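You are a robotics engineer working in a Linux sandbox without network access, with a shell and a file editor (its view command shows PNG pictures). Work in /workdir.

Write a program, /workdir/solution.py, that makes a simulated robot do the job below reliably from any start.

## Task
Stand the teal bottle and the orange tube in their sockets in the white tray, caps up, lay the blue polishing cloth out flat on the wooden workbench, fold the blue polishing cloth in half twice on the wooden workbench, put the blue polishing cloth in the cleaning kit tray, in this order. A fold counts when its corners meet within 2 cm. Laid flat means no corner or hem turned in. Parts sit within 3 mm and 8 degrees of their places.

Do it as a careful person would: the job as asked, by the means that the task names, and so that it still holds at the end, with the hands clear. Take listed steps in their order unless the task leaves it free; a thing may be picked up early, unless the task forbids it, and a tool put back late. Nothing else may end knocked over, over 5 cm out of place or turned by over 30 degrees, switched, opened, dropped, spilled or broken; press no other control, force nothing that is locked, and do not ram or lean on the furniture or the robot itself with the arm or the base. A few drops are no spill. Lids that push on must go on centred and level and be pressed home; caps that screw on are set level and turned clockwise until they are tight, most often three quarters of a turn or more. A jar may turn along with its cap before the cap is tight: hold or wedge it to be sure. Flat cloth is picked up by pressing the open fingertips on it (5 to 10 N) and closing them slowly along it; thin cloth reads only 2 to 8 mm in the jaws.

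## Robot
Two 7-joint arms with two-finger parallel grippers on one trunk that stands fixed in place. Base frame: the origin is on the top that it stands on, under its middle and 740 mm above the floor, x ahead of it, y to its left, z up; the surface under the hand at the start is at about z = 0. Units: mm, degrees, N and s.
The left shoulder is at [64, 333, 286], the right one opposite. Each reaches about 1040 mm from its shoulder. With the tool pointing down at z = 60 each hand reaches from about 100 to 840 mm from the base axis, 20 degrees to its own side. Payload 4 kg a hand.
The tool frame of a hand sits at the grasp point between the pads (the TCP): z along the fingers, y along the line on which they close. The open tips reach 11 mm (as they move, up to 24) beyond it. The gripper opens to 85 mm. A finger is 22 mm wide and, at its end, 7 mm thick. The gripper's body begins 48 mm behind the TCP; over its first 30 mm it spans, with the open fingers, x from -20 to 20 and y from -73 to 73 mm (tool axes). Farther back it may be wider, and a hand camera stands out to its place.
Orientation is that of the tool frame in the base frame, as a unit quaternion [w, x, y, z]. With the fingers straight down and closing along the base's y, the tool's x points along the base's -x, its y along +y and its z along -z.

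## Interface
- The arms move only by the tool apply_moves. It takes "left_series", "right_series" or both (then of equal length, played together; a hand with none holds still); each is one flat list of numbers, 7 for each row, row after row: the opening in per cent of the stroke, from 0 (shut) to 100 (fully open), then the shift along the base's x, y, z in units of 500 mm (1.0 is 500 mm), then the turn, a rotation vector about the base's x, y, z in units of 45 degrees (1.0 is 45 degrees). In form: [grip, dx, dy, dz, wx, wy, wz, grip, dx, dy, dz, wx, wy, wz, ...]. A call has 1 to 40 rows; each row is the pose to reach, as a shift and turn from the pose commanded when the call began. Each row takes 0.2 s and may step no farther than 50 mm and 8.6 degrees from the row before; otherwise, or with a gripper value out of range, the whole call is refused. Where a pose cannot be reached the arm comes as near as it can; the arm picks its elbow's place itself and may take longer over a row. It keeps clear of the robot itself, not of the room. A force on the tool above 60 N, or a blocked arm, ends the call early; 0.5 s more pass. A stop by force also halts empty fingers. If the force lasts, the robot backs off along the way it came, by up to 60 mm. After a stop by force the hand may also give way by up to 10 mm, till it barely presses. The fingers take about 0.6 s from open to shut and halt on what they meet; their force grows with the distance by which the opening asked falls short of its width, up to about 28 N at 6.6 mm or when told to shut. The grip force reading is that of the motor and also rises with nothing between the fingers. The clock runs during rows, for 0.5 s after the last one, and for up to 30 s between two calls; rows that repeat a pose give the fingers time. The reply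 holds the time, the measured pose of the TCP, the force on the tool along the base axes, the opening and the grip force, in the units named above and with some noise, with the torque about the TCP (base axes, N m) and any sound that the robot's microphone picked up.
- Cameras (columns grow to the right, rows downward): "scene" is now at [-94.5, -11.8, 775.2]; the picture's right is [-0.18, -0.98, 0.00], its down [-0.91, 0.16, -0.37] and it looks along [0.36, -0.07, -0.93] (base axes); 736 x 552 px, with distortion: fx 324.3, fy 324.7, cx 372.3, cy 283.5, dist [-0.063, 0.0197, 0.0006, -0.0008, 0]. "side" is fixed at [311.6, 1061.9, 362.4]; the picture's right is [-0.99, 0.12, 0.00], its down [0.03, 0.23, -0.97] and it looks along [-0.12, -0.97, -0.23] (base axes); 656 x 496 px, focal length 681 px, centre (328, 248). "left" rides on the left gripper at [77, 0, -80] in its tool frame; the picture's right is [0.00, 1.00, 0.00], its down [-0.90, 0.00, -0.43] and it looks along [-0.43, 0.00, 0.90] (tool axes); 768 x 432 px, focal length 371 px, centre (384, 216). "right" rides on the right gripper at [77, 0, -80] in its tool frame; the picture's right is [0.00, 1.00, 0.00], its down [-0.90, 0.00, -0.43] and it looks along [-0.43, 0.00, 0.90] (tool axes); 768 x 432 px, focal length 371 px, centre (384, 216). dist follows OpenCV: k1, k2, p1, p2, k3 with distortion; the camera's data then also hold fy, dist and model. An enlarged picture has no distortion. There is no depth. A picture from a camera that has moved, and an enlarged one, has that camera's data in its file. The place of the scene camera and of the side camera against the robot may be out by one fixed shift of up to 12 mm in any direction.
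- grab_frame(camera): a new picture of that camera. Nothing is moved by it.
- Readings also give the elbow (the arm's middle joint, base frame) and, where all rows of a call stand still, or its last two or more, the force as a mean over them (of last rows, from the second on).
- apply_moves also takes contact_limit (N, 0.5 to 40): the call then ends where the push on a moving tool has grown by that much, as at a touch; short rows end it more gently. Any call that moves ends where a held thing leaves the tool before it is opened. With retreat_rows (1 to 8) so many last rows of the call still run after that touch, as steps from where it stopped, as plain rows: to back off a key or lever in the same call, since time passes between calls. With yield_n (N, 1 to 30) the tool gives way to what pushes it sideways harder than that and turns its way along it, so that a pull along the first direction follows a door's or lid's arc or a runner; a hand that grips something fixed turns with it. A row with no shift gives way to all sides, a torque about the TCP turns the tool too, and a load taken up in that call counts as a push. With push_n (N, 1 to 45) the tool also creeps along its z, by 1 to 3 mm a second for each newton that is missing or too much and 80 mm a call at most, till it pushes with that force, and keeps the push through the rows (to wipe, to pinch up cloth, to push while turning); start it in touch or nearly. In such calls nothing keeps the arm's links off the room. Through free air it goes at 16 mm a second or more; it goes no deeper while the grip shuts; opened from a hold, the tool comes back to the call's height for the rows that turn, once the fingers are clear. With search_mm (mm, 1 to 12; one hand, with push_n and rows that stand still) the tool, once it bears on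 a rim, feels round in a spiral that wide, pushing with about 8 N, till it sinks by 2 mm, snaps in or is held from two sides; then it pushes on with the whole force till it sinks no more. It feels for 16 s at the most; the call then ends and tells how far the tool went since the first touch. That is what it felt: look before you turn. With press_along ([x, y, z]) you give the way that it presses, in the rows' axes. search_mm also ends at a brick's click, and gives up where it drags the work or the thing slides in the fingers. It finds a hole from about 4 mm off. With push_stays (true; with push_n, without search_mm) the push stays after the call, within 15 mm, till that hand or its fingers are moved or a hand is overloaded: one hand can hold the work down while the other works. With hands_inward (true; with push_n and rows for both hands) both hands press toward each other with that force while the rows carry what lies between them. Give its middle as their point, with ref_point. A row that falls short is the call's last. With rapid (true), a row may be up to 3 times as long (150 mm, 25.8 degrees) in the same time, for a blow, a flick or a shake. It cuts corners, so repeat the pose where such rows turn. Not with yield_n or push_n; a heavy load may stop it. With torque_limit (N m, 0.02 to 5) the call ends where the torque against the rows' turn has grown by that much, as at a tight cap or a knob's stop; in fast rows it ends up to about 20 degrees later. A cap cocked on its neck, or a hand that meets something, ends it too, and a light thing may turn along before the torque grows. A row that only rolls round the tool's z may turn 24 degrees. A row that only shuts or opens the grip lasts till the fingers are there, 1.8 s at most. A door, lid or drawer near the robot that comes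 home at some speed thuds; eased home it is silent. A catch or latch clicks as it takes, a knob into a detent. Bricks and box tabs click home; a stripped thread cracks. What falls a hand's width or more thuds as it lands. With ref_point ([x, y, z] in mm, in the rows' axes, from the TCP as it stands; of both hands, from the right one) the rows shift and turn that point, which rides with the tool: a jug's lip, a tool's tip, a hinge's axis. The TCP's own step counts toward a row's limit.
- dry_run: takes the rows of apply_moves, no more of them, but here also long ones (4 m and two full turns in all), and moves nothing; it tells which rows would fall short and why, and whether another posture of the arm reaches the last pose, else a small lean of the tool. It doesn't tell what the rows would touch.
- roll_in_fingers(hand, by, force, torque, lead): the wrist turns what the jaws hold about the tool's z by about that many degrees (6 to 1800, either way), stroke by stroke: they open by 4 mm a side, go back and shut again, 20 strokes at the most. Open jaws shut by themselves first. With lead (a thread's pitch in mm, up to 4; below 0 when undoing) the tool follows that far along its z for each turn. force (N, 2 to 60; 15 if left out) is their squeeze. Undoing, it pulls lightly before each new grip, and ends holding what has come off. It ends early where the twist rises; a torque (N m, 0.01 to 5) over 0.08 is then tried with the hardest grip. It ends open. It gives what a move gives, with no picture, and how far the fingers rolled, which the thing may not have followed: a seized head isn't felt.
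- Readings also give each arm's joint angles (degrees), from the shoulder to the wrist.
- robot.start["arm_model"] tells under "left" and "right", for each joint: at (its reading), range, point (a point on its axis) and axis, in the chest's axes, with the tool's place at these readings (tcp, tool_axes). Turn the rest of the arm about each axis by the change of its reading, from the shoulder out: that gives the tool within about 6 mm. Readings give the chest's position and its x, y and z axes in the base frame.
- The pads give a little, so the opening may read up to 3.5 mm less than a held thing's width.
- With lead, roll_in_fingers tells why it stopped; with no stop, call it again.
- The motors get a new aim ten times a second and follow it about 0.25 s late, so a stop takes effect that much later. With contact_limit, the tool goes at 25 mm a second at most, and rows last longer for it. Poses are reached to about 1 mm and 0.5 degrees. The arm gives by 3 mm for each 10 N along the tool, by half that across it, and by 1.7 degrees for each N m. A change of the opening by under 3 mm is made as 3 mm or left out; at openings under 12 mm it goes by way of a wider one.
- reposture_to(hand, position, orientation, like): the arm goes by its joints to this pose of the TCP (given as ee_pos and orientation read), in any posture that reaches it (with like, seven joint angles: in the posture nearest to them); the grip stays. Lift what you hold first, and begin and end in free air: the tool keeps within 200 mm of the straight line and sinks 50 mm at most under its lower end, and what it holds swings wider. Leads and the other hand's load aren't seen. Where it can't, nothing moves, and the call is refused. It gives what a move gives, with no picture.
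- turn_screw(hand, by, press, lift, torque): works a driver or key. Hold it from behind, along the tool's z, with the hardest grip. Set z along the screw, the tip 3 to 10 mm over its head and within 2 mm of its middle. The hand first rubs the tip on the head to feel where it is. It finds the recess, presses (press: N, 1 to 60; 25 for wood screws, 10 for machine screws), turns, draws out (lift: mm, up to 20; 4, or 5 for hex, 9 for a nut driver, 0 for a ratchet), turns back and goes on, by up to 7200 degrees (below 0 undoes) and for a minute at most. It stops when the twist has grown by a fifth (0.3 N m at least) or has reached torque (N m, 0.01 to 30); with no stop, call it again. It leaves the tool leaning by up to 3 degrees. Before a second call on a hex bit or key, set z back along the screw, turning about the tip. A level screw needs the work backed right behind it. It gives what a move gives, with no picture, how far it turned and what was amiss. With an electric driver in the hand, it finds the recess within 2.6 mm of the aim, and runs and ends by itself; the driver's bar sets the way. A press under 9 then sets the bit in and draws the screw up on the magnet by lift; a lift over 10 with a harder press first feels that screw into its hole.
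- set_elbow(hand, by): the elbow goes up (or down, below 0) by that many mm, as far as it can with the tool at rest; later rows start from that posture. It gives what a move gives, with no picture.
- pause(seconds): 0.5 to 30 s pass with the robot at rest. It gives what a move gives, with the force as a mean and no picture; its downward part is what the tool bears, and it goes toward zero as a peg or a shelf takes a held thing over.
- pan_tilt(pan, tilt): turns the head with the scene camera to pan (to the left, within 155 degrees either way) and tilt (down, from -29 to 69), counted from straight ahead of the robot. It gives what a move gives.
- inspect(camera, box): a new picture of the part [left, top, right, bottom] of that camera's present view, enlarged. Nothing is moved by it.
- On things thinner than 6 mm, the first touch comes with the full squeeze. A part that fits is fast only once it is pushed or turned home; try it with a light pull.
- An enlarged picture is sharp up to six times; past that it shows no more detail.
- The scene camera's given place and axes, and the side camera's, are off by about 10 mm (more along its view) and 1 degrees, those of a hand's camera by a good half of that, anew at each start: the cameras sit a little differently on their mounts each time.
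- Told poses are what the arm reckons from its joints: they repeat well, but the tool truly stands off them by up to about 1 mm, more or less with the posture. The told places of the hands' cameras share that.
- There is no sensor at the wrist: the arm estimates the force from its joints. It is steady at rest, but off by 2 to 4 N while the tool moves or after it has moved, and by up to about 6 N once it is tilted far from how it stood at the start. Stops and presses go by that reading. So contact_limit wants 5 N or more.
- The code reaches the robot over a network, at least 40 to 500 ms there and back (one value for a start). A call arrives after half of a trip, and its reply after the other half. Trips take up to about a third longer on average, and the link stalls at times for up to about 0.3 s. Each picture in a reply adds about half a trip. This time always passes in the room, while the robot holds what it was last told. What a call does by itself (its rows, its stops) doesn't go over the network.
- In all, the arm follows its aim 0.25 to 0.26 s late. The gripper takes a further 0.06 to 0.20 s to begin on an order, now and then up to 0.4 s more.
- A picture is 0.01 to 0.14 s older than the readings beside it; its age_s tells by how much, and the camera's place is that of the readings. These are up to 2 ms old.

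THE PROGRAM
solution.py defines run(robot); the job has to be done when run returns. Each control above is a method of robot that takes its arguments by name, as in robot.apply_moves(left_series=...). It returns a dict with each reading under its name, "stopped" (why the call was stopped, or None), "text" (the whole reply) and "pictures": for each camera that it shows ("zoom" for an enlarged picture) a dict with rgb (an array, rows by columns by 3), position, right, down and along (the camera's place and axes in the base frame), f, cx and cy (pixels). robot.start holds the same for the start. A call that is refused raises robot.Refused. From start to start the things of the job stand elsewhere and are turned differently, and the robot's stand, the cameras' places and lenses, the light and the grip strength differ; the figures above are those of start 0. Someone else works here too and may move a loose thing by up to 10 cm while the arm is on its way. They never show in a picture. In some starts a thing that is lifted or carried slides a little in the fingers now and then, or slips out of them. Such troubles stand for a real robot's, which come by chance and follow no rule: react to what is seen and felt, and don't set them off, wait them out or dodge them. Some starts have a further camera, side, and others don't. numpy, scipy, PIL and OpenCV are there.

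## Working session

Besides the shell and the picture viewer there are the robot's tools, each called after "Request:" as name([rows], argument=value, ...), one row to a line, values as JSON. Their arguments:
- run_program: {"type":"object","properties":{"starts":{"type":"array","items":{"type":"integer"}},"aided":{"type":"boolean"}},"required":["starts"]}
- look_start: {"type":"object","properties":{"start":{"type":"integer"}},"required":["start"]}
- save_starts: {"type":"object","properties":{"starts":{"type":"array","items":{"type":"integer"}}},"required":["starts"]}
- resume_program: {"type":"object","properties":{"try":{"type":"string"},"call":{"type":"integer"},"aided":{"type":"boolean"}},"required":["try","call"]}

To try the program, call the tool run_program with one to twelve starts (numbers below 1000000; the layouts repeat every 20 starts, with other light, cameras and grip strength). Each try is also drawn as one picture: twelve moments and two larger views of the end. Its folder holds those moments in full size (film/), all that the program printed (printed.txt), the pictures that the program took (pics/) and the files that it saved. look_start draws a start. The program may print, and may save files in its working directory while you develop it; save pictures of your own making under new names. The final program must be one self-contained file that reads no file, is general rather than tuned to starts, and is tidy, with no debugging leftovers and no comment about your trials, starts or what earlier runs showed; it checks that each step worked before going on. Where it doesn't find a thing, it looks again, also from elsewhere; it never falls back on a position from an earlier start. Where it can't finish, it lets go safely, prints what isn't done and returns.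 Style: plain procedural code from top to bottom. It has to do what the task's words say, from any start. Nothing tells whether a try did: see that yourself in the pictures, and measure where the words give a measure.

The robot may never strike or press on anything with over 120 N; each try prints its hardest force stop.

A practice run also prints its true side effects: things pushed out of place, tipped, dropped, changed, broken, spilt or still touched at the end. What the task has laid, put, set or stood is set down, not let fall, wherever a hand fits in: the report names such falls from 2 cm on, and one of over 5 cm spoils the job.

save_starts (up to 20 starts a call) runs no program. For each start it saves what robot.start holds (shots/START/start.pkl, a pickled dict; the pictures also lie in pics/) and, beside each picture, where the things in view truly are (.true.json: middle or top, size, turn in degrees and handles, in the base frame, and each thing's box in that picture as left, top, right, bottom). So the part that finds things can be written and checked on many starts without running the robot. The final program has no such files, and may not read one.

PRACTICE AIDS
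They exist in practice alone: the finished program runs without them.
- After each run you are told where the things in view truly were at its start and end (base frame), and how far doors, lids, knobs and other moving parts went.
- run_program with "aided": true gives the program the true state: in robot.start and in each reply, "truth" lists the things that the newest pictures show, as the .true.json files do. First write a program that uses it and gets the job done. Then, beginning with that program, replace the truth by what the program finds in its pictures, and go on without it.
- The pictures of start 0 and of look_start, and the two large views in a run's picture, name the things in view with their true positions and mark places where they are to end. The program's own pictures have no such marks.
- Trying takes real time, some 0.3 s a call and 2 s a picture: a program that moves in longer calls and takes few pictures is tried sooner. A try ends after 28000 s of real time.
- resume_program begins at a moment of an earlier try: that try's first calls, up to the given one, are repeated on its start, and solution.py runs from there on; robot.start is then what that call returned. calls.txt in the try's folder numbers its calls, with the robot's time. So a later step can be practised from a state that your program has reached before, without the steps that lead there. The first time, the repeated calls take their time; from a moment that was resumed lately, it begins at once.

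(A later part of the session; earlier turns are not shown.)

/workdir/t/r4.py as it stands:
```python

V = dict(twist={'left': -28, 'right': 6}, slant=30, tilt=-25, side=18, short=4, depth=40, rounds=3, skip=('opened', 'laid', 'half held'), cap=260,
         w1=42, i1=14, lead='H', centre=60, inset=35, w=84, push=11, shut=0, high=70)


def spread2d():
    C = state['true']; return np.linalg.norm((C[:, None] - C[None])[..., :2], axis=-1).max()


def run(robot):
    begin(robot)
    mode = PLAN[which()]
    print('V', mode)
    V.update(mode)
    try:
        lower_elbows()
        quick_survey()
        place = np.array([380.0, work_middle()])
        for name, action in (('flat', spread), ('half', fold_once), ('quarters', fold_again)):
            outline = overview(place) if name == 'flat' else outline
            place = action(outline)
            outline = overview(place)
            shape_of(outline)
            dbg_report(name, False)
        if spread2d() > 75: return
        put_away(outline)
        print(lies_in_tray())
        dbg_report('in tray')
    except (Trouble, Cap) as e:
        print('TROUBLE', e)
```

Request:
run_program(starts=[41,42,43,45,46,48,49,50,51,52,56,57], aided=true)

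```text
start 41: the program ran to its end; ended at 137 s after 74 calls; force stops 0; side effects: none; picture: runs/039_start41/film.png
truly, at the start (base frame, mm): teal mist bottle middle [442.0, -202.0, 16.0], turned -94.0 degrees; orange swab tube middle [330.0, -205.0, 9.0], turned 0.0 degrees; blue polishing cloth middle [364.0, 90.0, 16.0], its own corners [[296.0, 162.0, 13.0], [351.0, 89.0, 1.0], [385.0, -76.0, 1.0], [431.0, 176.0, 1.0]], 36% lying open; wooden workbench top [339.0, -135.0, 0.0], turned 90.0 degrees; cleaning kit tray top [340.0, -353.0, 4.0], turned 90.0 degrees; cleaning kit tray middle [340.0, -385.0, 15.0], turned -90.0 degrees
truly, at the end (base frame, mm): teal mist bottle middle [436.0, -233.0, 16.0], turned 84.0 degrees; orange swab tube middle [285.0, -234.0, 9.0], turned -79.0 degrees; blue polishing cloth middle [351.0, -345.0, 17.0], its own corners [[367.0, -388.0, 8.0], [402.0, -350.0, 12.0], [380.0, -437.0, 5.0], [380.0, -423.0, 14.0]], 21% lying open; wooden workbench top [339.0, -135.0, 0.0], turned 90.0 degrees; cleaning kit tray top [340.0, -353.0, 4.0], turned 90.0 degrees; cleaning kit tray middle [340.0, -385.0, 15.0], turned -90.0 degrees; purple t-shirt middle [469.0, -717.0, 44.0], its own corners (two of the hem, then the upper outer ends) [[562.0, -709.0, 4.0], [458.0, -736.0, 2.0], [549.0, -589.0, 12.0], [537.0, -777.0, 1.0]], the middle of its top edge [358.0, -686.0, 4.0], 12% lying open
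V {}
corners [(1.1, 428.0, 177.0, -111), (1.2, 384.0, -74.0, 85), (2.5, 328.0, 208.0, -99), (3.4, 287.0, 180.0, -26)]
shape [288. 290. 288. 291.] 12 wall 742
flat 294 200 4 283 -93 6 569 -100 1 569 174 1 sides 276 293 286 274 open 0.96 top 13.0
near 292 203 281 -92
pinched far-near L -3 (123 127) R 0 (126 127)
shape [299. 146. 291. 147.] 9 wall 742
half L -6 -12 1 R 1 -4 0 at 480 182 477 -111
apart 106
held [9.9, 1.9]
nipped x 0 0 1 -4 y 262 0 -4 262 z 1 1 1 15 = 266 / 266 t89
shape [158. 147. 145. 148.] 7 wall 742
quarters x -8 0 4 2 y 25 0 -9 2 z 4 1 1 10 = 36 / 36 t115
held 11.0
reach 96
shape [125. 115. 198. 122.] 34 wall 742
False
in tray x -35 0 -22 -22 y -38 0 -87 -73 z 8 12 5 14 = 89 / 90 t137

start 42: the program ran to its end; ended at 185 s after 75 calls; force stops 0; side effects: none; picture: runs/039_start42/film.png
truly, at the start (base frame, mm): teal mist bottle middle [444.0, -187.0, 16.0], turned -95.0 degrees; orange swab tube middle [330.0, -205.0, 9.0], turned 0.0 degrees; blue polishing cloth middle [364.0, 90.0, 16.0], its own corners [[296.0, 162.0, 13.0], [351.0, 89.0, 1.0], [385.0, -77.0, 1.0], [431.0, 175.0, 1.0]], 36% lying open; wooden workbench top [339.0, -135.0, 0.0], turned 90.0 degrees; cleaning kit tray top [340.0, -354.0, 4.0], turned 90.0 degrees
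truly, at the end (base frame, mm): teal mist bottle middle [434.0, -224.0, 16.0], turned -121.0 degrees; orange swab tube middle [330.0, -205.0, 9.0], turned 0.0 degrees; blue polishing cloth middle [337.0, -364.0, 15.0], its own corners [[295.0, -432.0, 21.0], [330.0, -413.0, 4.0], [321.0, -432.0, 5.0], [291.0, -433.0, 9.0]], 20% lying open; wooden workbench top [339.0, -135.0, 0.0], turned 90.0 degrees; cleaning kit tray top [340.0, -353.0, 4.0], turned 90.0 degrees; cleaning kit tray middle [340.0, -385.0, 15.0], turned -90.0 degrees; purple t-shirt middle [468.0, -718.0, 44.0], its own corners (two of the hem, then the upper outer ends) [[562.0, -710.0, 4.0], [458.0, -737.0, 2.0], [549.0, -589.0, 12.0], [537.0, -777.0, 1.0]], the middle of its top edge [358.0, -686.0, 4.0], 12% lying open
V {'lead': 'F', 'high': 110}
corners [(1.0, 385.0, -76.0, 86), (1.3, 430.0, 173.0, -111), (2.6, 330.0, 204.0, -99), (3.3, 289.0, 175.0, -25)]
shape [290. 290. 284. 287.] 22 wall 742
flat 306 204 5 288 -83 7 571 -111 1 583 172 1 sides 279 288 284 283 open 0.96 top 11.0
near 306 204 287 -86
pinched far-near L -2 (123 126) R -2 (125 127)
shape [305. 147. 290. 146.] 9 wall 742
half L 2 -15 0 R -1 -13 0 at 472 190 477 -102
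apart 105
held [3.2, 3.2]
nipped x -7 0 0 -4 y 251 0 -11 250 z 1 1 1 16 = 262 / 262 t128
shape [156. 149. 150. 147.] 6 wall 742
quarters x -9 0 1 -3 y -17 0 -16 -27 z 23 1 1 4 = 27 / 29 t155
held 7.6
reach 88
shape [193. 126. 103. 124.] 34 wall 742
False
in tray x -35 0 -9 -39 y -19 0 -19 -20 z 21 4 5 9 = 43 / 44 t184

start 43: the program ran to its end; ended at 183 s after 78 calls; force stops 0; side effects: none; picture: runs/039_start43/film.png
truly, at the start (base frame, mm): teal mist bottle middle [437.0, -155.0, 16.0], turned -85.0 degrees; orange swab tube middle [330.0, -155.0, 9.0], turned 0.0 degrees; blue polishing cloth middle [364.0, 140.0, 16.0], its own corners [[296.0, 212.0, 13.0], [351.0, 139.0, 1.0], [385.0, -26.0, 1.0], [430.0, 226.0, 1.0]], 36% lying open; wooden workbench top [339.0, -85.0, 0.0], turned 90.0 degrees; cleaning kit tray top [340.0, -303.0, 4.0], turned 90.0 degrees; cleaning kit tray middle [340.0, -335.0, 15.0], turned -90.0 degrees
truly, at the end (base frame, mm): teal mist bottle middle [428.0, -183.0, 16.0], turned -100.0 degrees; orange swab tube middle [216.0, -162.0, 9.0], turned 8.0 degrees; blue polishing cloth middle [325.0, -306.0, 13.0], its own corners [[384.0, -377.0, 16.0], [379.0, -368.0, 5.0], [380.0, -379.0, 5.0], [377.0, -379.0, 14.0]], 23% lying open; wooden workbench top [339.0, -85.0, 0.0], turned 90.0 degrees; cleaning kit tray top [340.0, -305.0, 4.0], turned 90.0 degrees; cleaning kit tray middle [340.0, -336.0, 15.0], turned -90.0 degrees; purple t-shirt middle [469.0, -667.0, 44.0], its own corners (two of the hem, then the upper outer ends) [[562.0, -659.0, 4.0], [458.0, -686.0, 2.0], [549.0, -539.0, 12.0], [537.0, -727.0, 1.0]], the middle of its top edge [358.0, -636.0, 4.0], 12% lying open
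V {'shut': 9}
corners [(1.2, 384.0, -25.0, 85), (1.3, 429.0, 224.0, -111), (2.9, 329.0, 251.0, -99), (3.4, 287.0, 221.0, -24)]
shape [288. 291. 287. 289.] 10 wall 742
flat 296 205 1 289 -84 7 572 -100 1 573 184 2 sides 278 289 284 284 open 0.97 top 13.0
near 295 202 287 -87
pinched far-near L -3 (124 127) R 0 (128 128)
shape [302. 147. 287. 147.] 9 wall 742
half L -2 -10 1 R 0 -8 0 at 477 199 477 -92
apart 106
held [6.0, 3.6]
nipped x 0 0 0 -3 y 255 0 -7 256 z 1 1 1 17 = 263 / 263 t126
shape [154. 147. 145. 148.] 5 wall 742
quarters x 5 0 1 -3 y -10 0 -10 -11 z 14 1 1 11 = 11 / 17 t155
held 11.6
reach 99
shape [162. 153. 139. 119.] 7 wall 742
True
in tray x 5 0 1 -2 y -9 0 -11 -11 z 16 5 5 14 = 11 / 15 t182

start 45: the program ran to its end; ended at 154 s after 80 calls; force stops 0; side effects: none; picture: runs/039_start45/film.png
truly, at the start (base frame, mm): teal mist bottle middle [422.0, -195.0, 16.0], turned -93.0 degrees; orange swab tube middle [330.0, -205.0, 9.0], turned 0.0 degrees; blue polishing cloth middle [364.0, 90.0, 16.0], its own corners [[296.0, 162.0, 13.0], [351.0, 89.0, 1.0], [385.0, -76.0, 1.0], [431.0, 176.0, 1.0]], 36% lying open; wooden workbench top [339.0, -135.0, 0.0], turned 90.0 degrees; cleaning kit tray top [340.0, -353.0, 4.0], turned 90.0 degrees; cleaning kit tray middle [340.0, -385.0, 15.0], turned -90.0 degrees
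truly, at the end (base frame, mm): teal mist bottle middle [413.0, -222.0, 16.0], turned -117.0 degrees; orange swab tube middle [309.0, -217.0, 9.0], turned 172.0 degrees; blue polishing cloth middle [356.0, -357.0, 16.0], its own corners [[406.0, -429.0, 15.0], [411.0, -403.0, 11.0], [418.0, -416.0, 5.0], [413.0, -421.0, 15.0]], 19% lying open; wooden workbench top [339.0, -135.0, 0.0], turned 90.0 degrees; cleaning kit tray top [340.0, -353.0, 4.0], turned 90.0 degrees; cleaning kit tray middle [340.0, -385.0, 15.0], turned -90.0 degrees; purple t-shirt middle [469.0, -717.0, 44.0], its own corners (two of the hem, then the upper outer ends) [[562.0, -709.0, 4.0], [458.0, -736.0, 2.0], [549.0, -589.0, 12.0], [537.0, -777.0, 1.0]], the middle of its top edge [358.0, -686.0, 4.0], 12% lying open
V {'w1': 48}
corners [(1.2, 385.0, -76.0, 85), (1.3, 430.0, 174.0, -110), (2.7, 331.0, 206.0, -99), (3.5, 289.0, 177.0, -25)]
shape [288. 290. 287. 289.] 10 wall 744
flat 297 196 2 289 -93 7 571 -107 1 571 174 2 sides 275 289 282 281 open 0.96 top 14.0
near 297 195 288 -96
pinched far-near L -1 (124 126) R -5 (120 126)
shape [309. 149. 293. 140.] 11 wall 744
half L 2 -18 0 R -9 -15 0 at 475 187 476 -106
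apart 108
held [3.2, 7.6]
nipped x -3 0 -4 -3 y 255 0 -10 255 z 1 1 1 24 = 265 / 265 t104
shape [151. 151. 147. 147.] 4 wall 744
quarters x -12 0 -3 -8 y -16 0 -16 -17 z 16 1 1 5 = 20 / 25 t132
held 8.8
reach 86
shape [202. 129.  92. 128.] 40 wall 744
False
in tray x -5 0 7 2 y -26 0 -13 -18 z 15 11 5 15 = 26 / 26 t153

start 46: the program ran to its end; ended at 179 s after 77 calls; force stops 0; side effects: none; picture: runs/039_start46/film.png
truly, at the start (base frame, mm): teal mist bottle middle [459.0, -197.0, 16.0], turned -87.0 degrees; orange swab tube middle [330.0, -205.0, 9.0], turned 0.0 degrees; blue polishing cloth middle [364.0, 90.0, 16.0], its own corners [[296.0, 162.0, 13.0], [351.0, 89.0, 1.0], [385.0, -76.0, 1.0], [431.0, 176.0, 1.0]], 36% lying open; wooden workbench top [339.0, -135.0, 0.0], turned 90.0 degrees; cleaning kit tray top [340.0, -353.0, 4.0], turned 90.0 degrees; cleaning kit tray middle [340.0, -385.0, 15.0], turned -90.0 degrees
truly, at the end (base frame, mm): teal mist bottle middle [454.0, -238.0, 16.0], turned -105.0 degrees; orange swab tube middle [301.0, -205.0, 9.0], turned -178.0 degrees; blue polishing cloth middle [360.0, -272.0, 27.0], its own corners [[306.0, -405.0, 11.0], [451.0, -274.0, 41.0], [431.0, -165.0, 2.0], [400.0, -199.0, 1.0]], 29% lying open; wooden workbench top [339.0, -135.0, 0.0], turned 90.0 degrees; cleaning kit tray top [340.0, -355.0, 4.0], turned 90.0 degrees; cleaning kit tray middle [340.0, -386.0, 15.0], turned -90.0 degrees; purple t-shirt middle [469.0, -717.0, 44.0], its own corners (two of the hem, then the upper outer ends) [[562.0, -709.0, 4.0], [458.0, -736.0, 2.0], [549.0, -589.0, 12.0], [537.0, -777.0, 1.0]], the middle of its top edge [358.0, -686.0, 4.0], 12% lying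 open
V {'w1': 48, 'lead': 'F', 'high': 110}
corners [(1.1, 431.0, 174.0, -111), (1.3, 386.0, -76.0, 85), (2.4, 332.0, 205.0, -99), (3.6, 292.0, 176.0, -26)]
shape [291. 288. 285. 289.] 10 wall 746
flat 296 198 2 287 -91 7 567 -107 1 570 173 1 sides 275 289 281 280 open 0.96 top 14.0
near 298 196 288 -93
pinched far-near L -6 (117 123) R 0 (127 127)
shape [305. 144. 285. 147.] 10 wall 746
half L -2 -14 1 R -1 -11 0 at 479 187 481 -105
apart 101
held [3.6, 4.3]
nipped x -3 0 1 -8 y 254 0 -9 254 z 1 1 1 28 = 263 / 264 t119
shape [148. 149. 147. 145.] 7 wall 746
quarters x -15 0 -1 -2 y -20 0 -11 -10 z 16 1 1 8 = 25 / 29 t149
held 10.1
reach 168
False
in tray x -145 0 -20 -51 y -131 0 109 75 z 11 41 2 1 = 270 / 270 t178

start 48: the program ran to its end; ended at 168 s after 76 calls; force stops 0; side effects: none; picture: runs/039_start48/film.png
truly, at the start (base frame, mm): teal mist bottle middle [463.0, -199.0, 16.0], turned -87.0 degrees; orange swab tube middle [330.0, -205.0, 9.0], turned 0.0 degrees; blue polishing cloth middle [364.0, 90.0, 16.0], its own corners [[296.0, 162.0, 13.0], [351.0, 89.0, 1.0], [385.0, -76.0, 1.0], [431.0, 176.0, 1.0]], 36% lying open; wooden workbench top [339.0, -135.0, 0.0], turned 90.0 degrees; cleaning kit tray top [340.0, -353.0, 4.0], turned 90.0 degrees; cleaning kit tray middle [340.0, -385.0, 15.0], turned -90.0 degrees
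truly, at the end (base frame, mm): teal mist bottle middle [458.0, -243.0, 16.0], turned -104.0 degrees; orange swab tube middle [234.0, -211.0, 9.0], turned -174.0 degrees; blue polishing cloth middle [347.0, -355.0, 16.0], its own corners [[394.0, -429.0, 10.0], [394.0, -397.0, 5.0], [403.0, -414.0, 5.0], [404.0, -420.0, 9.0]], 23% lying open; wooden workbench top [339.0, -135.0, 0.0], turned 90.0 degrees; cleaning kit tray top [340.0, -358.0, 4.0], turned 89.0 degrees; cleaning kit tray middle [339.0, -389.0, 15.0], turned -91.0 degrees; purple t-shirt middle [469.0, -717.0, 44.0], its own corners (two of the hem, then the upper outer ends) [[562.0, -709.0, 4.0], [458.0, -736.0, 2.0], [549.0, -589.0, 12.0], [537.0, -777.0, 1.0]], the middle of its top edge [358.0, -686.0, 4.0], 12% lying open
V {'w1': 48, 'shut': 9}
corners [(1.3, 431.0, 173.0, -111), (1.3, 385.0, -77.0, 85), (2.6, 331.0, 205.0, -99), (3.2, 289.0, 176.0, -25)]
shape [290. 291. 286. 289.] 11 wall 746
flat 294 195 1 287 -93 7 570 -108 1 574 174 1 sides 281 288 283 282 open 0.97 top 12.0
near 296 192 287 -96
pinched far-near L -1 (124 126) R -5 (120 125)
shape [306. 148. 293. 145.] 11 wall 746
half L 3 -15 0 R -3 -11 2 at 475 190 478 -103
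apart 105
held [4.3, 4.0]
nipped x -5 0 -3 -2 y 253 0 -11 251 z 1 1 3 16 = 264 / 264 t119
shape [153. 150. 149. 144.] 5 wall 746
quarters x -3 0 2 2 y -18 0 -16 -19 z 18 1 1 4 = 19 / 24 t145
held 8.9
reach 86
shape [126. 153. 171. 124.] 24 wall 746
True
in tray x 0 0 9 10 y -32 0 -17 -23 z 10 5 5 9 = 32 / 32 t167

start 49: the program ran to its end; ended at 158 s after 73 calls; force stops 0; side effects: none; picture: runs/039_start49/film.png
truly, at the start (base frame, mm): teal mist bottle middle [476.0, -201.0, 16.0], turned -79.0 degrees; orange swab tube middle [330.0, -205.0, 9.0], turned 0.0 degrees; blue polishing cloth middle [364.0, 90.0, 16.0], its own corners [[296.0, 162.0, 13.0], [351.0, 89.0, 1.0], [385.0, -76.0, 1.0], [431.0, 176.0, 1.0]], 36% lying open; wooden workbench top [339.0, -135.0, 0.0], turned 90.0 degrees; cleaning kit tray top [340.0, -353.0, 4.0], turned 90.0 degrees; cleaning kit tray middle [340.0, -385.0, 15.0], turned -90.0 degrees
truly, at the end (base frame, mm): teal mist bottle middle [475.0, -240.0, 16.0], turned -97.0 degrees; orange swab tube middle [312.0, -219.0, 9.0], turned -176.0 degrees; blue polishing cloth middle [375.0, -264.0, 27.0], its own corners [[385.0, -418.0, 18.0], [419.0, -174.0, 13.0], [442.0, -192.0, 1.0], [458.0, -215.0, 34.0]], 27% lying open; wooden workbench top [339.0, -135.0, 0.0], turned 90.0 degrees; cleaning kit tray top [340.0, -355.0, 4.0], turned 90.0 degrees; cleaning kit tray middle [340.0, -386.0, 15.0], turned -90.0 degrees; purple t-shirt middle [469.0, -717.0, 44.0], its own corners (two of the hem, then the upper outer ends) [[562.0, -709.0, 4.0], [458.0, -736.0, 2.0], [549.0, -589.0, 12.0], [537.0, -777.0, 1.0]], the middle of its top edge [358.0, -686.0, 4.0], 12% lying open
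V {'w': 70, 'centre': 54}
corners [(1.1, 385.0, -76.0, 85), (1.2, 430.0, 173.0, -111), (2.7, 330.0, 205.0, -99), (3.4, 289.0, 177.0, -26)]
shape [285. 287. 286. 291.] 8 wall 744
flat 299 204 5 284 -89 6 566 -110 1 575 176 2 sides 277 293 283 286 open 0.97 top 15.0
near 299 202 284 -90
pinched far-near L -1 (124 126) R -4 (123 128)
shape [303. 145. 289. 146.] 12 wall 744
half L 2 -14 0 R -4 -12 0 at 472 191 477 -104
apart 104
held [2.8, 2.4]
nipped x -5 0 -2 -5 y 254 0 -10 255 z 1 1 1 29 = 265 / 266 t108
shape [153. 149. 148. 144.] 16 wall 744
quarters x 0 0 1 5 y -8 0 -10 -19 z 19 1 1 5 = 19 / 20 t134
held 10.4
reach 164
False
in tray x -34 0 23 39 y -244 0 -18 -41 z 18 13 1 34 = 246 / 246 t157

start 50: the program ran to its end; ended at 168 s after 79 calls; force stops 0; side effects: none; picture: runs/039_start50/film.png
truly, at the start (base frame, mm): teal mist bottle middle [461.0, -196.0, 16.0], turned -100.0 degrees; orange swab tube middle [330.0, -205.0, 9.0], turned 0.0 degrees; blue polishing cloth middle [364.0, 90.0, 16.0], its own corners [[296.0, 162.0, 13.0], [351.0, 89.0, 1.0], [385.0, -76.0, 1.0], [431.0, 176.0, 1.0]], 36% lying open; wooden workbench top [339.0, -135.0, 0.0], turned 90.0 degrees; cleaning kit tray top [340.0, -353.0, 4.0], turned 90.0 degrees; cleaning kit tray middle [340.0, -385.0, 15.0], turned -90.0 degrees
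truly, at the end (base frame, mm): teal mist bottle middle [455.0, -238.0, 16.0], turned 76.0 degrees; orange swab tube middle [303.0, -205.0, 9.0], turned -178.0 degrees; blue polishing cloth middle [352.0, -270.0, 31.0], its own corners [[294.0, -419.0, 10.0], [433.0, -207.0, 40.0], [423.0, -204.0, 5.0], [406.0, -220.0, 1.0]], 26% lying open; wooden workbench top [339.0, -135.0, 0.0], turned 90.0 degrees; cleaning kit tray top [340.0, -356.0, 4.0], turned 90.0 degrees; cleaning kit tray middle [339.0, -387.0, 15.0], turned -90.0 degrees; purple t-shirt middle [469.0, -717.0, 44.0], its own corners (two of the hem, then the upper outer ends) [[562.0, -709.0, 4.0], [458.0, -736.0, 2.0], [549.0, -589.0, 12.0], [537.0, -777.0, 1.0]], the middle of its top edge [358.0, -686.0, 4.0], 12% lying open
V {'lead': 'F', 'high': 110, 'shut': 9}
corners [(1.1, 430.0, 172.0, -111), (1.3, 385.0, -77.0, 85), (2.7, 331.0, 203.0, -99), (3.4, 290.0, 174.0, -26)]
shape [286. 285. 286. 292.] 20 wall 744
flat 302 209 2 284 -83 6 565 -109 1 570 176 1 sides 270 293 282 285 open 0.96 top 14.0
near 304 205 284 -85
pinched far-near L -6 (121 128) R 19 (122 102)
shape [293. 143. 293. 148.] 10 wall 744
half L -5 -2 1 R 20 -2 0 at 479 176 454 -115
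apart 103
held [6.8, 6.4]
nipped x 22 0 20 18 y 258 0 -3 257 z 1 1 1 5 = 261 / 261 t112
shape [146. 144. 145. 152.] 7 wall 744
quarters x 25 0 20 19 y 11 0 -2 5 z 14 1 1 13 = 27 / 30 t141
held 12.4
reach 163
False
in tray x -139 0 -10 -27 y -212 0 3 -13 z 10 40 5 1 = 253 / 255 t167

start 51: the program ran to its end; ended at 154 s after 77 calls; force stops 0; side effects: none; picture: runs/039_start51/film.png
truly, at the start (base frame, mm): teal mist bottle middle [469.0, -191.0, 16.0], turned -111.0 degrees; orange swab tube middle [330.0, -205.0, 9.0], turned 0.0 degrees; blue polishing cloth middle [364.0, 90.0, 16.0], its own corners [[296.0, 162.0, 13.0], [351.0, 89.0, 1.0], [385.0, -76.0, 1.0], [431.0, 176.0, 1.0]], 36% lying open; wooden workbench top [339.0, -135.0, 0.0], turned 90.0 degrees; cleaning kit tray top [340.0, -353.0, 4.0], turned 90.0 degrees; cleaning kit tray middle [340.0, -385.0, 15.0], turned -90.0 degrees
truly, at the end (base frame, mm): teal mist bottle middle [454.0, -237.0, 16.0], turned -118.0 degrees; orange swab tube middle [279.0, -217.0, 9.0], turned -5.0 degrees; blue polishing cloth middle [335.0, -343.0, 15.0], its own corners [[362.0, -435.0, 12.0], [336.0, -372.0, 8.0], [363.0, -406.0, 5.0], [364.0, -438.0, 5.0]], 21% lying open; wooden workbench top [339.0, -135.0, 0.0], turned 90.0 degrees; cleaning kit tray top [340.0, -353.0, 4.0], turned 90.0 degrees; cleaning kit tray middle [340.0, -385.0, 15.0], turned -90.0 degrees; purple t-shirt middle [469.0, -717.0, 44.0], its own corners (two of the hem, then the upper outer ends) [[562.0, -709.0, 4.0], [458.0, -736.0, 2.0], [549.0, -589.0, 12.0], [537.0, -777.0, 1.0]], the middle of its top edge [358.0, -686.0, 4.0], 12% lying open
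V {'inset': 22}
corners [(1.1, 385.0, -79.0, 85), (1.2, 430.0, 169.0, -110), (2.8, 331.0, 201.0, -99), (3.3, 290.0, 174.0, -26)]
shape [281. 290. 287. 289.] 9 wall 742
flat 286 194 1 285 -97 5 566 -108 1 565 174 1 sides 280 291 281 282 open 0.97 top 14.0
near 289 187 285 -102
pinched far-near L -7 (119 127) R -3 (124 127)
shape [303. 146. 288. 146.] 12 wall 742
half L 2 -18 0 R -4 -12 0 at 469 196 476 -99
apart 107
held [3.6, 4.0]
nipped x -17 0 0 -12 y 248 0 -9 248 z 1 1 1 18 = 257 / 257 t110
shape [155. 149. 146. 161.] 20 wall 742
quarters x -26 0 4 -18 y -26 0 -9 -30 z 17 1 1 5 = 36 / 40 t132
held 3.1
reach 95
shape [240. 164.  78. 129.] 43 wall 742
False
in tray x 26 0 27 28 y -63 0 -34 -66 z 12 8 5 5 = 71 / 71 t153

start 52: the program ran to its end; ended at 162 s after 80 calls; force stops 0; side effects: none; picture: runs/039_start52/film.png
truly, at the start (base frame, mm): teal mist bottle middle [436.0, -203.0, 16.0], turned -101.0 degrees; orange swab tube middle [330.0, -205.0, 9.0], turned 0.0 degrees; blue polishing cloth middle [364.0, 90.0, 16.0], its own corners [[296.0, 162.0, 13.0], [351.0, 89.0, 1.0], [385.0, -76.0, 1.0], [431.0, 176.0, 1.0]], 36% lying open; wooden workbench top [339.0, -135.0, 0.0], turned 90.0 degrees; cleaning kit tray top [340.0, -353.0, 4.0], turned 90.0 degrees; cleaning kit tray middle [340.0, -385.0, 15.0], turned -90.0 degrees
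truly, at the end (base frame, mm): teal mist bottle middle [424.0, -228.0, 16.0], turned -114.0 degrees; orange swab tube middle [332.0, -217.0, 9.0], turned 5.0 degrees; blue polishing cloth middle [385.0, -254.0, 28.0], its own corners [[401.0, -414.0, 5.0], [456.0, -171.0, 11.0], [451.0, -167.0, 1.0], [475.0, -226.0, 25.0]], 32% lying open; wooden workbench top [339.0, -135.0, 0.0], turned 90.0 degrees; cleaning kit tray top [340.0, -353.0, 4.0], turned 90.0 degrees; cleaning kit tray middle [340.0, -385.0, 15.0], turned -90.0 degrees; purple t-shirt middle [469.0, -717.0, 44.0], its own corners (two of the hem, then the upper outer ends) [[562.0, -709.0, 4.0], [458.0, -736.0, 2.0], [549.0, -589.0, 12.0], [537.0, -777.0, 1.0]], the middle of its top edge [358.0, -686.0, 4.0], 12% lying open
V {'w1': 48, 'inset': 50}
corners [(1.0, 431.0, 171.0, -111), (1.3, 386.0, -78.0, 86), (2.5, 332.0, 203.0, -99), (3.4, 292.0, 176.0, -27)]
shape [285. 288. 289. 292.] 9 wall 746
flat 299 201 1 284 -90 5 564 -108 1 572 176 2 sides 274 291 281 284 open 0.96 top 15.0
near 297 201 284 -93
pinched far-near L -2 (122 125) R -4 (120 125)
shape [305. 145. 287. 145.] 12 wall 746
half L 2 -12 -6 R -7 -10 0 at 476 184 476 -110
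apart 102
held [3.5, 10.3]
nipped x -9 0 -2 -18 y 254 0 -8 254 z 14 1 1 13 = 262 / 262 t113
shape [147. 147. 151. 151.] 6 wall 746
quarters x -5 0 3 -5 y -15 0 -7 -13 z 10 1 1 9 = 15 / 18 t140
held 10.8
reach 157
False
in tray x -55 0 -5 19 y -243 0 4 -55 z 5 11 1 25 = 252 / 252 t161

start 56: the program ran to its end; ended at 150 s after 73 calls; force stops 0; side effects: none; picture: runs/039_start56/film.png
truly, at the start (base frame, mm): teal mist bottle middle [467.0, -196.0, 16.0], turned -96.0 degrees; orange swab tube middle [330.0, -205.0, 9.0], turned 0.0 degrees; blue polishing cloth middle [364.0, 90.0, 16.0], its own corners [[296.0, 162.0, 13.0], [351.0, 89.0, 1.0], [385.0, -77.0, 1.0], [431.0, 175.0, 1.0]], 36% lying open; wooden workbench top [339.0, -135.0, 0.0], turned 90.0 degrees; cleaning kit tray top [340.0, -354.0, 4.0], turned 90.0 degrees
truly, at the end (base frame, mm): teal mist bottle middle [466.0, -239.0, 16.0], turned 82.0 degrees; orange swab tube middle [337.0, -241.0, 9.0], turned -89.0 degrees; blue polishing cloth middle [344.0, -354.0, 18.0], its own corners [[394.0, -433.0, 10.0], [382.0, -387.0, 4.0], [402.0, -412.0, 5.0], [404.0, -426.0, 9.0]], 19% lying open; wooden workbench top [339.0, -135.0, 0.0], turned 90.0 degrees; cleaning kit tray top [340.0, -355.0, 4.0], turned 90.0 degrees; cleaning kit tray middle [340.0, -387.0, 15.0], turned -90.0 degrees; purple t-shirt middle [468.0, -718.0, 44.0], its own corners (two of the hem, then the upper outer ends) [[562.0, -710.0, 4.0], [458.0, -737.0, 2.0], [549.0, -589.0, 12.0], [537.0, -777.0, 1.0]], the middle of its top edge [358.0, -686.0, 4.0], 12% lying open
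V {}
corners [(1.1, 429.0, 174.0, -110), (1.1, 384.0, -76.0, 86), (2.7, 329.0, 206.0, -99), (3.4, 288.0, 178.0, -26)]
shape [288. 289. 287. 290.] 10 wall 742
flat 299 202 1 284 -87 7 571 -108 1 572 175 2 sides 274 289 288 283 open 0.96 top 15.0
near 297 200 282 -90
pinched far-near L 0 (125 125) R 0 (127 126)
shape [305. 147. 290. 148.] 10 wall 740
half L 2 -13 0 R 1 -10 0 at 472 191 476 -102
apart 105
held [3.2, 2.4]
nipped x -7 0 1 -6 y 250 0 -9 249 z 1 1 1 22 = 259 / 259 t100
shape [155. 149. 152. 147.] 13 wall 740
quarters x -3 0 1 2 y -21 0 -13 -25 z 18 1 1 2 = 25 / 27 t126
held 4.8
reach 91
shape [240. 125.  81. 136.] 48 wall 740
False
in tray x 12 0 20 22 y -46 0 -25 -39 z 10 4 5 9 = 47 / 47 t149

start 57: the program ran to its end; ended at 169 s after 82 calls; force stops 0; side effects: none; picture: runs/039_start57/film.png
truly, at the start (base frame, mm): teal mist bottle middle [364.0, -238.0, 16.0], turned -89.0 degrees; orange swab tube middle [280.0, -255.0, 9.0], turned 0.0 degrees; blue polishing cloth middle [314.0, 40.0, 16.0], its own corners [[246.0, 112.0, 13.0], [301.0, 39.0, 1.0], [335.0, -127.0, 1.0], [381.0, 125.0, 1.0]], 36% lying open; wooden workbench top [289.0, -185.0, 0.0], turned 90.0 degrees; cleaning kit tray top [290.0, -404.0, 4.0], turned 90.0 degrees; cleaning kit tray middle [290.0, -435.0, 15.0], turned -90.0 degrees
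truly, at the end (base frame, mm): teal mist bottle middle [365.0, -283.0, 16.0], turned 91.0 degrees; orange swab tube middle [267.0, -255.0, 9.0], turned -3.0 degrees; blue polishing cloth middle [315.0, -324.0, 27.0], its own corners [[291.0, -485.0, 4.0], [418.0, -302.0, 21.0], [410.0, -250.0, 15.0], [377.0, -244.0, 15.0]], 32% lying open; wooden workbench top [289.0, -185.0, 0.0], turned 90.0 degrees; cleaning kit tray top [290.0, -403.0, 4.0], turned 90.0 degrees; cleaning kit tray middle [290.0, -435.0, 15.0], turned -90.0 degrees; purple t-shirt middle [418.0, -768.0, 44.0], its own corners (two of the hem, then the upper outer ends) [[512.0, -760.0, 4.0], [408.0, -787.0, 2.0], [499.0, -639.0, 12.0], [487.0, -827.0, 1.0]], the middle of its top edge [308.0, -736.0, 4.0], 12% lying open
V {'w1': 48, 'lead': 'F', 'high': 110, 'inset': 22}
corners [(1.0, 335.0, -127.0, 85), (1.2, 381.0, 122.0, -111), (3.2, 278.0, 150.0, -101), (3.7, 234.0, 121.0, -21)]
shape [285. 288. 287. 290.] 9 wall 694
flat 297 190 1 285 -102 6 565 -121 10 571 162 1 sides 275 292 281 283 open 0.96 top 15.0
near 299 185 284 -105
pinched far-near L -3 (120 123) R -5 (122 128)
shape [301. 145. 291. 147.] 12 wall 694
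half L 4 -14 0 R 3 -11 5 at 472 178 474 -115
apart 103
held [4.4, 6.1]
nipped x -8 0 3 -2 y 253 0 -10 251 z 1 1 6 19 = 263 / 263 t109
shape [159. 150. 139. 148.] 7 wall 694
quarters x 0 0 7 4 y -11 0 -12 -22 z 17 1 1 4 = 22 / 22 t138
held 13.7
reach 166
False
in tray x -127 0 -8 -41 y -183 0 52 58 z 4 21 15 15 = 263 / 263 t168
```

```bash
cd /workdir
for d in runs/039*; do echo "== $d $(head -1 $d/printed.txt)"; grep -E "^(quarters|  pinched|  hang|  laid|in tray|held [0-9])" $d/log.txt | cut -c1-150; done; ls runs/039_start43/pics runs/039_start43/film
```

```text
== runs/039_start41 V {}
quarters x -8 0 4 2 y 25 0 -9 2 z 4 1 1 10 = 36 / 36 t115
held 11.0
  pinched x -12 0 0 0 y 27 0 -11 -2 z 2 0 2 8 = 39 / 39 t124
  hang x -55 0 -36 -36 y -15 0 -64 -46 z 50 28 53 56 = 73 / 77 t127
  laid x -44 0 -29 -30 y -38 0 -87 -72 z 7 11 8 16 = 91 / 91 t131
in tray x -35 0 -22 -22 y -38 0 -87 -73 z 8 12 5 14 = 89 / 90 t137
== runs/039_start42 V {'lead': 'F', 'high': 110}
quarters x -9 0 1 -3 y -17 0 -16 -27 z 23 1 1 4 = 27 / 29 t155
held 7.6
  pinched x -18 0 6 -3 y -13 0 -1 -14 z 4 1 2 13 = 26 / 26 t167
  hang x -24 0 -4 -21 y 6 0 -8 -1 z 105 86 98 95 = 24 / 31 t172
  laid x -26 0 -12 -31 y 14 0 -4 4 z 28 4 8 15 = 31 / 38 t176
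in tray x -35 0 -9 -39 y -19 0 -19 -20 z 21 4 5 9 = 43 / 44 t184
== runs/039_start43 V {'shut': 9}
quarters x 5 0 1 -3 y -10 0 -10 -11 z 14 1 1 11 = 11 / 17 t155
held 11.6
  pinched x 5 0 1 -1 y -10 0 -11 -12 z 8 0 1 7 = 12 / 13 t166
  hang x 14 0 0 10 y -6 0 -9 -7 z 54 49 50 58 = 15 / 16 t170
  laid x 5 0 -2 1 y -10 0 -11 -11 z 12 5 5 12 = 11 / 13 t174
in tray x 5 0 1 -2 y -9 0 -11 -11 z 16 5 5 14 = 11 / 15 t182
== runs/039_start45 V {'w1': 48}
quarters x -12 0 -3 -8 y -16 0 -16 -17 z 16 1 1 5 = 20 / 25 t132
held 8.8
  pinched x -8 0 1 -2 y -16 0 -15 -15 z 5 1 1 5 = 17 / 18 t140
  hang x 0 0 -9 5 y -17 0 -12 -15 z 63 39 36 50 = 17 / 29 t143
  laid x -7 0 4 1 y -18 0 -15 -15 z 15 13 7 17 = 19 / 19 t147
in tray x -5 0 7 2 y -26 0 -13 -18 z 15 11 5 15 = 26 / 26 t153
== runs/039_start46 V {'w1': 48, 'lead': 'F', 'high': 110}
quarters x -15 0 -1 -2 y -20 0 -11 -10 z 16 1 1 8 = 25 / 29 t149
held 10.1
  pinched x -12 0 3 2 y -13 0 -8 -9 z 8 1 2 3 = 17 / 19 t161
  hang x -136 0 -2 -17 y -89 0 -3 -11 z 79 3 2 1 = 162 / 179 t166
  laid x -148 0 -23 -54 y -139 0 105 73 z 5 40 2 1 = 274 / 274 t170
in tray x -145 0 -20 -51 y -131 0 109 75 z 11 41 2 1 = 270 / 270 t178
== runs/039_start48 V {'w1': 48, 'shut': 9}
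quarters x -3 0 2 2 y -18 0 -16 -19 z 18 1 1 4 = 19 / 24 t145
held 8.9
  pinched x -10 0 2 2 y -25 0 -16 -20 z 2 0 1 1 = 26 / 27 t154
  hang x 12 0 0 12 y -22 0 -14 -19 z 55 35 35 40 = 25 / 32 t157
  laid x -14 0 0 -2 y -29 0 -19 -24 z 9 5 5 10 = 32 / 32 t160
in tray x 0 0 9 10 y -32 0 -17 -23 z 10 5 5 9 = 32 / 32 t167
== runs/039_start49 V {'w': 70, 'centre': 54}
quarters x 0 0 1 5 y -8 0 -10 -19 z 19 1 1 5 = 19 / 20 t134
held 10.4
  pinched x -8 0 1 4 y -11 0 -10 -19 z 17 0 1 5 = 19 / 21 t144
  hang x -80 0 2 9 y -83 0 -22 -34 z 60 1 1 3 = 115 / 129 t147
  laid x -38 0 23 40 y -240 0 -18 -42 z 19 14 1 35 = 242 / 243 t151
in tray x -34 0 23 39 y -244 0 -18 -41 z 18 13 1 34 = 246 / 246 t157
== runs/039_start50 V {'lead': 'F', 'high': 110, 'shut': 9}
quarters x 25 0 20 19 y 11 0 -2 5 z 14 1 1 13 = 27 / 30 t141
held 12.4
  pinched x 24 0 21 20 y 13 0 0 2 z 4 1 1 8 = 27 / 27 t152
  hang x -93 0 18 24 y -49 0 -13 -7 z 98 1 1 2 = 124 / 157 t156
  laid x -120 0 -7 -28 y -195 0 19 9 z 8 39 15 2 = 242 / 242 t160
in tray x -139 0 -10 -27 y -212 0 3 -13 z 10 40 5 1 = 253 / 255 t167
== runs/039_start51 V {'inset': 22}
quarters x -26 0 4 -18 y -26 0 -9 -30 z 17 1 1 5 = 36 / 40 t132
held 3.1
  pinched x -29 0 -15 -30 y -22 0 -13 -26 z 6 1 1 2 = 39 / 39 t141
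  hang x -1 0 -1 -1 y -31 0 -12 -35 z 68 34 41 63 = 35 / 46 t144
  laid x -7 0 -4 -8 y -47 0 -16 -51 z 16 9 7 12 = 51 / 51 t147
in tray x 26 0 27 28 y -63 0 -34 -66 z 12 8 5 5 = 71 / 71 t153
== runs/039_start52 V {'w1': 48, 'inset': 50}
quarters x -5 0 3 -5 y -15 0 -7 -13 z 10 1 1 9 = 15 / 18 t140
held 10.8
  pinched x -9 0 2 -8 y -17 0 -7 -15 z 4 1 1 3 = 19 / 19 t149
  hang x -98 0 6 7 y -146 0 -12 -26 z 56 1 1 8 = 175 / 184 t152
  laid x -80 0 -5 18 y -240 0 7 -54 z 5 10 1 28 = 258 / 258 t155
in tray x -55 0 -5 19 y -243 0 4 -55 z 5 11 1 25 = 252 / 252 t161
== runs/039_start56 V {}
quarters x -3 0 1 2 y -21 0 -13 -25 z 18 1 1 2 = 25 / 27 t126
held 4.8
  pinched x -9 0 2 3 y -29 0 -13 -26 z 3 0 1 4 = 30 / 30 t135
  hang x 3 0 5 9 y -30 0 -13 -28 z 57 35 37 44 = 30 / 37 t138
  laid x 1 0 15 12 y -43 0 -27 -40 z 9 4 5 5 = 43 / 43 t142
in tray x 12 0 20 22 y -46 0 -25 -39 z 10 4 5 9 = 47 / 47 t149
== runs/039_start57 V {'w1': 48, 'lead': 'F', 'high': 110, 'inset': 22}
quarters x 0 0 7 4 y -11 0 -12 -22 z 17 1 1 4 = 22 / 22 t138
held 13.7
  pinched x -6 0 7 2 y -10 0 -9 -19 z 1 0 0 1 = 19 / 19 t151
  hang x -167 0 9 -11 y -85 0 8 17 z 97 3 1 5 = 199 / 221 t157
  laid x -145 0 -6 -39 y -157 0 53 61 z 5 22 16 17 = 251 / 252 t161
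in tray x -127 0 -8 -41 y -183 0 52 58 z 4 21 15 15 = 263 / 263 t168
runs/039_start43/film:
00_0s.png
01_17s.png
02_34s.png
03_49s.png
04_65s.png
05_82s.png
06_97s.png
07_116s.png
08_133s.png
09_148s.png
10_171s.png
11_183s.png

runs/039_start43/pics:
000_left.json
000_left.png
000_right.json
000_right.png
000_scene.json
000_scene.png
000_side.json
000_side.png
016_right.json
016_right.png
019_right.json
019_right.png
021_right.json
021_right.png
042_right.json
042_right.png
044_right.json
044_right.png
049_right.json
049_right.png
060_right.json
060_right.png
065_right.json
065_right.png
069_right.json
069_right.png
084_right.json
084_right.png
088_right.json
088_right.png
092_right.json
092_right.png
094_scene.json
094_scene.png
095_right.json
095_right.png
097_right.json
097_right.png
102_right.json
102_right.png
```

```bash
cd /workdir; for d in runs/038* runs/036* runs/034*; do if grep -qE "^(  laid|in tray|moved)" $d/log.txt; then echo "== $d $(head -1 $d/printed.txt)"; grep -E "^(quarters|  nipped|  hang|  laid|in tray|moved|held \[[0-9.]*\])" $d/log.txt | cut -c1-150; fi; done; python3 t/ov2.py 410 -50 130 0.6 4 039_start43:69 039_start43:84 039_start52:81 2>&1 | tail -1; ls runs/039_start52/pics | tr '\n' ' '; cat t/ov2.py
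```

```text
== runs/038_start41 V {'N': 42}
quarters x 6 0 3 -2 y 3 0 -10 3 z 11 1 1 9 = 13 / 16 t145
held [2.7]
  nipped x 7 0 3 -1 y 4 0 -10 4 z 11 1 1 9 = 14 / 17 t165
  hang x 4 0 -18 -3 y -25 0 -22 -24 z 35 23 27 40 = 28 / 29 t168
  laid x -7 0 -12 -17 y -15 0 -29 -18 z 14 1 1 11 = 31 / 31 t172
moved x -7 0 -12 -17 y -15 0 -29 -17 z 14 1 1 11 = 31 / 31 t176
== runs/038_start42 V {'N': 50, 'D': 50}
quarters x 6 0 6 -7 y 7 0 -6 1 z 20 1 1 17 = 14 / 23 t177
held [2.7]
  nipped x 1 0 7 -7 y 9 0 -6 0 z 20 1 1 17 = 16 / 24 t203
  hang x 39 0 16 24 y -20 0 -15 -24 z 29 1 2 33 = 43 / 52 t207
  laid x 13 0 25 4 y -46 0 -46 -48 z 15 1 1 15 = 52 / 52 t212
moved x 14 0 25 4 y -46 0 -46 -48 z 15 1 1 15 = 52 / 52 t217
== runs/038_start43 V {'N': 42, 'along': 0.35}
quarters x 1 0 3 2 y -1 0 -10 -8 z 7 1 1 8 = 10 / 11 t175
held [6.0]
  nipped x -2 0 3 2 y 1 0 -10 -7 z 6 1 1 8 = 12 / 13 t196
  hang x 52 0 11 28 y 5 0 -23 -13 z 49 27 39 35 = 52 / 56 t200
  laid x -15 0 -9 -3 y -9 0 -21 -10 z 8 1 1 10 = 22 / 22 t205
moved x -13 0 -9 -2 y -10 0 -21 -11 z 8 1 1 10 = 22 / 22 t211
== runs/038_start52 V {'D': 50}
quarters x 3 0 0 -8 y 2 0 1 -17 z 20 1 1 12 = 21 / 23 t166
held [11.7]
  nipped x 3 0 1 -10 y 15 0 2 -9 z 19 1 1 16 = 27 / 27 t191
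  hang x -88 0 3 -31 y -26 0 69 76 z 6 7 9 7 = 131 / 131 t198
  laid x -23 0 -49 -77 y -90 0 54 46 z 40 6 9 5 = 146 / 150 t201
in tray x -25 0 -51 -79 y -105 0 54 45 z 21 7 8 5 = 161 / 161 t206
== runs/038_start58 V {'D': 36}
quarters x -4 0 -1 -8 y -4 0 -13 -12 z 17 1 1 8 = 14 / 18 t164
held [10.0]
  nipped x -1 0 -1 -9 y 2 0 -13 -12 z 18 1 1 10 = 16 / 22 t192
  hang x -30 0 99 7 y -59 0 152 139 z 31 1 1 7 = 247 / 249 t200
  laid x 37 0 88 -30 y -41 0 176 122 z 18 5 2 1 = 222 / 223 t204
in tray x 38 0 90 -29 y -38 0 183 130 z 17 5 2 1 = 227 / 227 t208
== runs/036_start27 V {'D': 54, 'rt': 0, 'z': 8}
quarters x 4 0 1 4 y -5 0 -11 -11 z 12 1 1 9 = 11 / 14 t147
held [3.5]
  nipped x -3 0 -6 -2 y -7 0 -6 -4 z 43 1 8 14 = 8 / 42 t156
moved x 14 0 5 8 y -24 0 -19 -17 z 21 0 1 11 = 27 / 34 t168
held [9.9]
  nipped x -2 0 -8 -4 y -6 0 -9 -5 z 16 0 2 11 = 12 / 17 t187
moved x 39 0 2 -40 y -69 0 -18 -45 z 8 1 1 9 = 82 / 82 t199
== runs/036_start45 V {'D': 54, 'rt': -20, 'z': 8}
quarters x 5 0 1 -15 y 3 0 1 -2 z 17 1 1 17 = 20 / 22 t134
held [4.0]
  nipped x 15 0 3 -5 y 13 0 2 -8 z 16 1 8 34 = 29 / 34 t146
moved x 5 0 4 -6 y 10 0 2 -10 z 25 1 5 20 = 22 / 26 t159
held [4.4]
  nipped x 9 0 4 3 y 4 0 2 -3 z 50 1 8 32 = 9 / 49 t183
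moved x 11 0 10 8 y -1 0 -5 -13 z 36 0 8 25 = 15 / 37 t195
held [5.2]
  nipped x 8 0 4 3 y 10 0 1 -2 z 55 1 18 47 = 13 / 55 t208
in tray x 19 0 18 15 y -20 0 -16 -26 z 29 5 5 18 = 30 / 36 t221
== runs/036_start53 V {'D': 62, 'rt': -30, 'z': 10}
quarters x -15 0 3 -18 y 1 0 -8 -4 z 20 1 1 11 = 21 / 27 t155
held [3.7]
  nipped x -6 0 -3 -7 y -22 0 -8 -21 z 36 1 2 29 = 22 / 41 t164
moved x -14 0 2 -13 y -18 0 -15 -19 z 31 1 7 21 = 23 / 37 t178
== runs/036_start59 V {'D': 62, 'rt': -20, 'z': 24}
quarters x -7 0 1 -2 y -4 0 -7 0 z 16 1 1 5 = 8 / 17 t140
held [4.1]
  nipped x -1 0 -4 -2 y -14 0 -5 -6 z 50 2 1 20 = 14 / 50 t153
moved x -9 0 0 -3 y -11 0 -18 -9 z 38 1 1 15 = 18 / 39 t166
== runs/036_start77 V {'D': 62, 'rt': 0, 'z': 24}
quarters x 7 0 20 -5 y 8 0 -2 10 z 13 1 1 11 = 27 / 29 t141
held [3.1]
  nipped x 8 0 10 2 y 4 0 11 -2 z 40 1 2 40 = 15 / 40 t150
moved x 27 0 29 19 y -6 0 -17 -12 z 14 1 1 17 = 33 / 33 t163
held [3.1]
  nipped x 12 0 8 6 y 8 0 9 2 z 47 2 1 49 = 14 / 48 t181
moved x 32 0 33 26 y -10 0 -16 -18 z 10 1 1 10 = 36 / 36 t192
== runs/034_start20 V -28 -25 S 54
quarters x -18 0 0 4 y -14 0 -21 -23 z 17 1 1 9 = 23 / 27 t133
held [5.2]
in tray x 9 0 20 33 y -212 0 -205 -203 z 24 1 5 7 = 212 / 213 t159
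== runs/034_start22 V 0 -25 K 58
quarters x -10 0 0 -5 y -5 0 -7 -1 z 13 1 1 12 = 11 / 16 t126
held [5.9]
in tray x 39 0 6 31 y 28 0 24 19 z 18 5 5 21 = 48 / 49 t160
== runs/034_start25 V 0 0 S 54
quarters x 0 0 3 -4 y -6 0 -10 -13 z 19 1 2 17 = 13 / 21 t150
held [5.2]
in tray x 11 0 6 5 y -34 0 -26 -30 z 19 5 5 17 = 35 / 38 t176
== runs/034_start28 V 0 0 S 60
quarters x -6 0 0 -7 y -12 0 -13 -11 z 17 1 1 10 = 13 / 20 t136
held [3.9]
in tray x 5 0 5 4 y -17 0 -11 -16 z 23 5 5 14 = 17 / 25 t156
== runs/034_start29 V -28 0 S 54
quarters x -2 0 1 -7 y -2 0 -12 -5 z 14 1 1 12 = 12 / 16 t147
held [3.5]
in tray x 15 0 24 14 y -7 0 -24 -20 z 27 5 5 22 = 33 / 33 t170
== runs/034_start30 V 0 0 K 58
quarters x -34 0 10 -4 y -33 0 -19 -18 z 4 1 1 20 = 47 / 47 t130
held [2.7]
in tray x -67 0 -76 -76 y 103 0 87 104 z 14 9 5 20 = 128 / 129 t165
IndexError: list index out of range
000_left.json 000_left.png 000_right.json 000_right.png 000_scene.json 000_scene.png 000_side.json 000_side.png 017_right.json 017_right.png 019_right.json 019_right.png 038_right.json 038_right.png 042_right.json 042_right.png 046_right.json 046_right.png 056_right.json 056_right.png 061_right.json 061_right.png 065_right.json 065_right.png 083_right.json 083_right.png 087_right.json 087_right.png 090_right.json 090_right.png 093_scene.json 093_scene.png 094_right.json 094_right.png 096_right.json 096_right.png 101_right.json 101_right.png import sys
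exec(open('/workdir/t/lib.py').read())
# usage: ov2.py cx cy half step cols run:pic ...
cx,cy,half,step,cols=map(float,sys.argv[1:6]); ims=[]
for a in sys.argv[6:]:
    d,n=a.split(':'); d='/workdir/runs/'+d; F=run_dir(d)
    for m in n.split(','):
        f=[x for x in F if x.endswith('/%03d_right.png'%int(m))][0]
        rgb,_=overhead(load(f),(cx,cy),half,2,step); im=np.ascontiguousarray((np.clip(rgb[::-1,::-1]*1.25,0,1)*255).astype(np.uint8))
        cv2.putText(im,a.split(':')[0][-2:]+':'+m,(4,16),0,0.55,(255,255,255),1); ims.append(im)
show(ims,int(cols))
```

```bash
cd /workdir; python3 t/ov2.py 410 -50 125 0.55 3 039_start43:84 039_start52:83 039_start41:$(ls runs/039_start41/pics | grep right.png | sed -n 11p | cut -c1-3) 039_start51:$(ls runs/039_start51/pics | grep right.png | sed -n 11p | cut -c1-3) 039_start49:$(ls runs/039_start49/pics | grep right.png | sed -n 11p | cut -c1-3) 039_start46:$(ls runs/039_start46/pics | grep right.png | sed -n 11p | cut -c1-3) 2>&1 | tail -1
```

```text
(no output)
```

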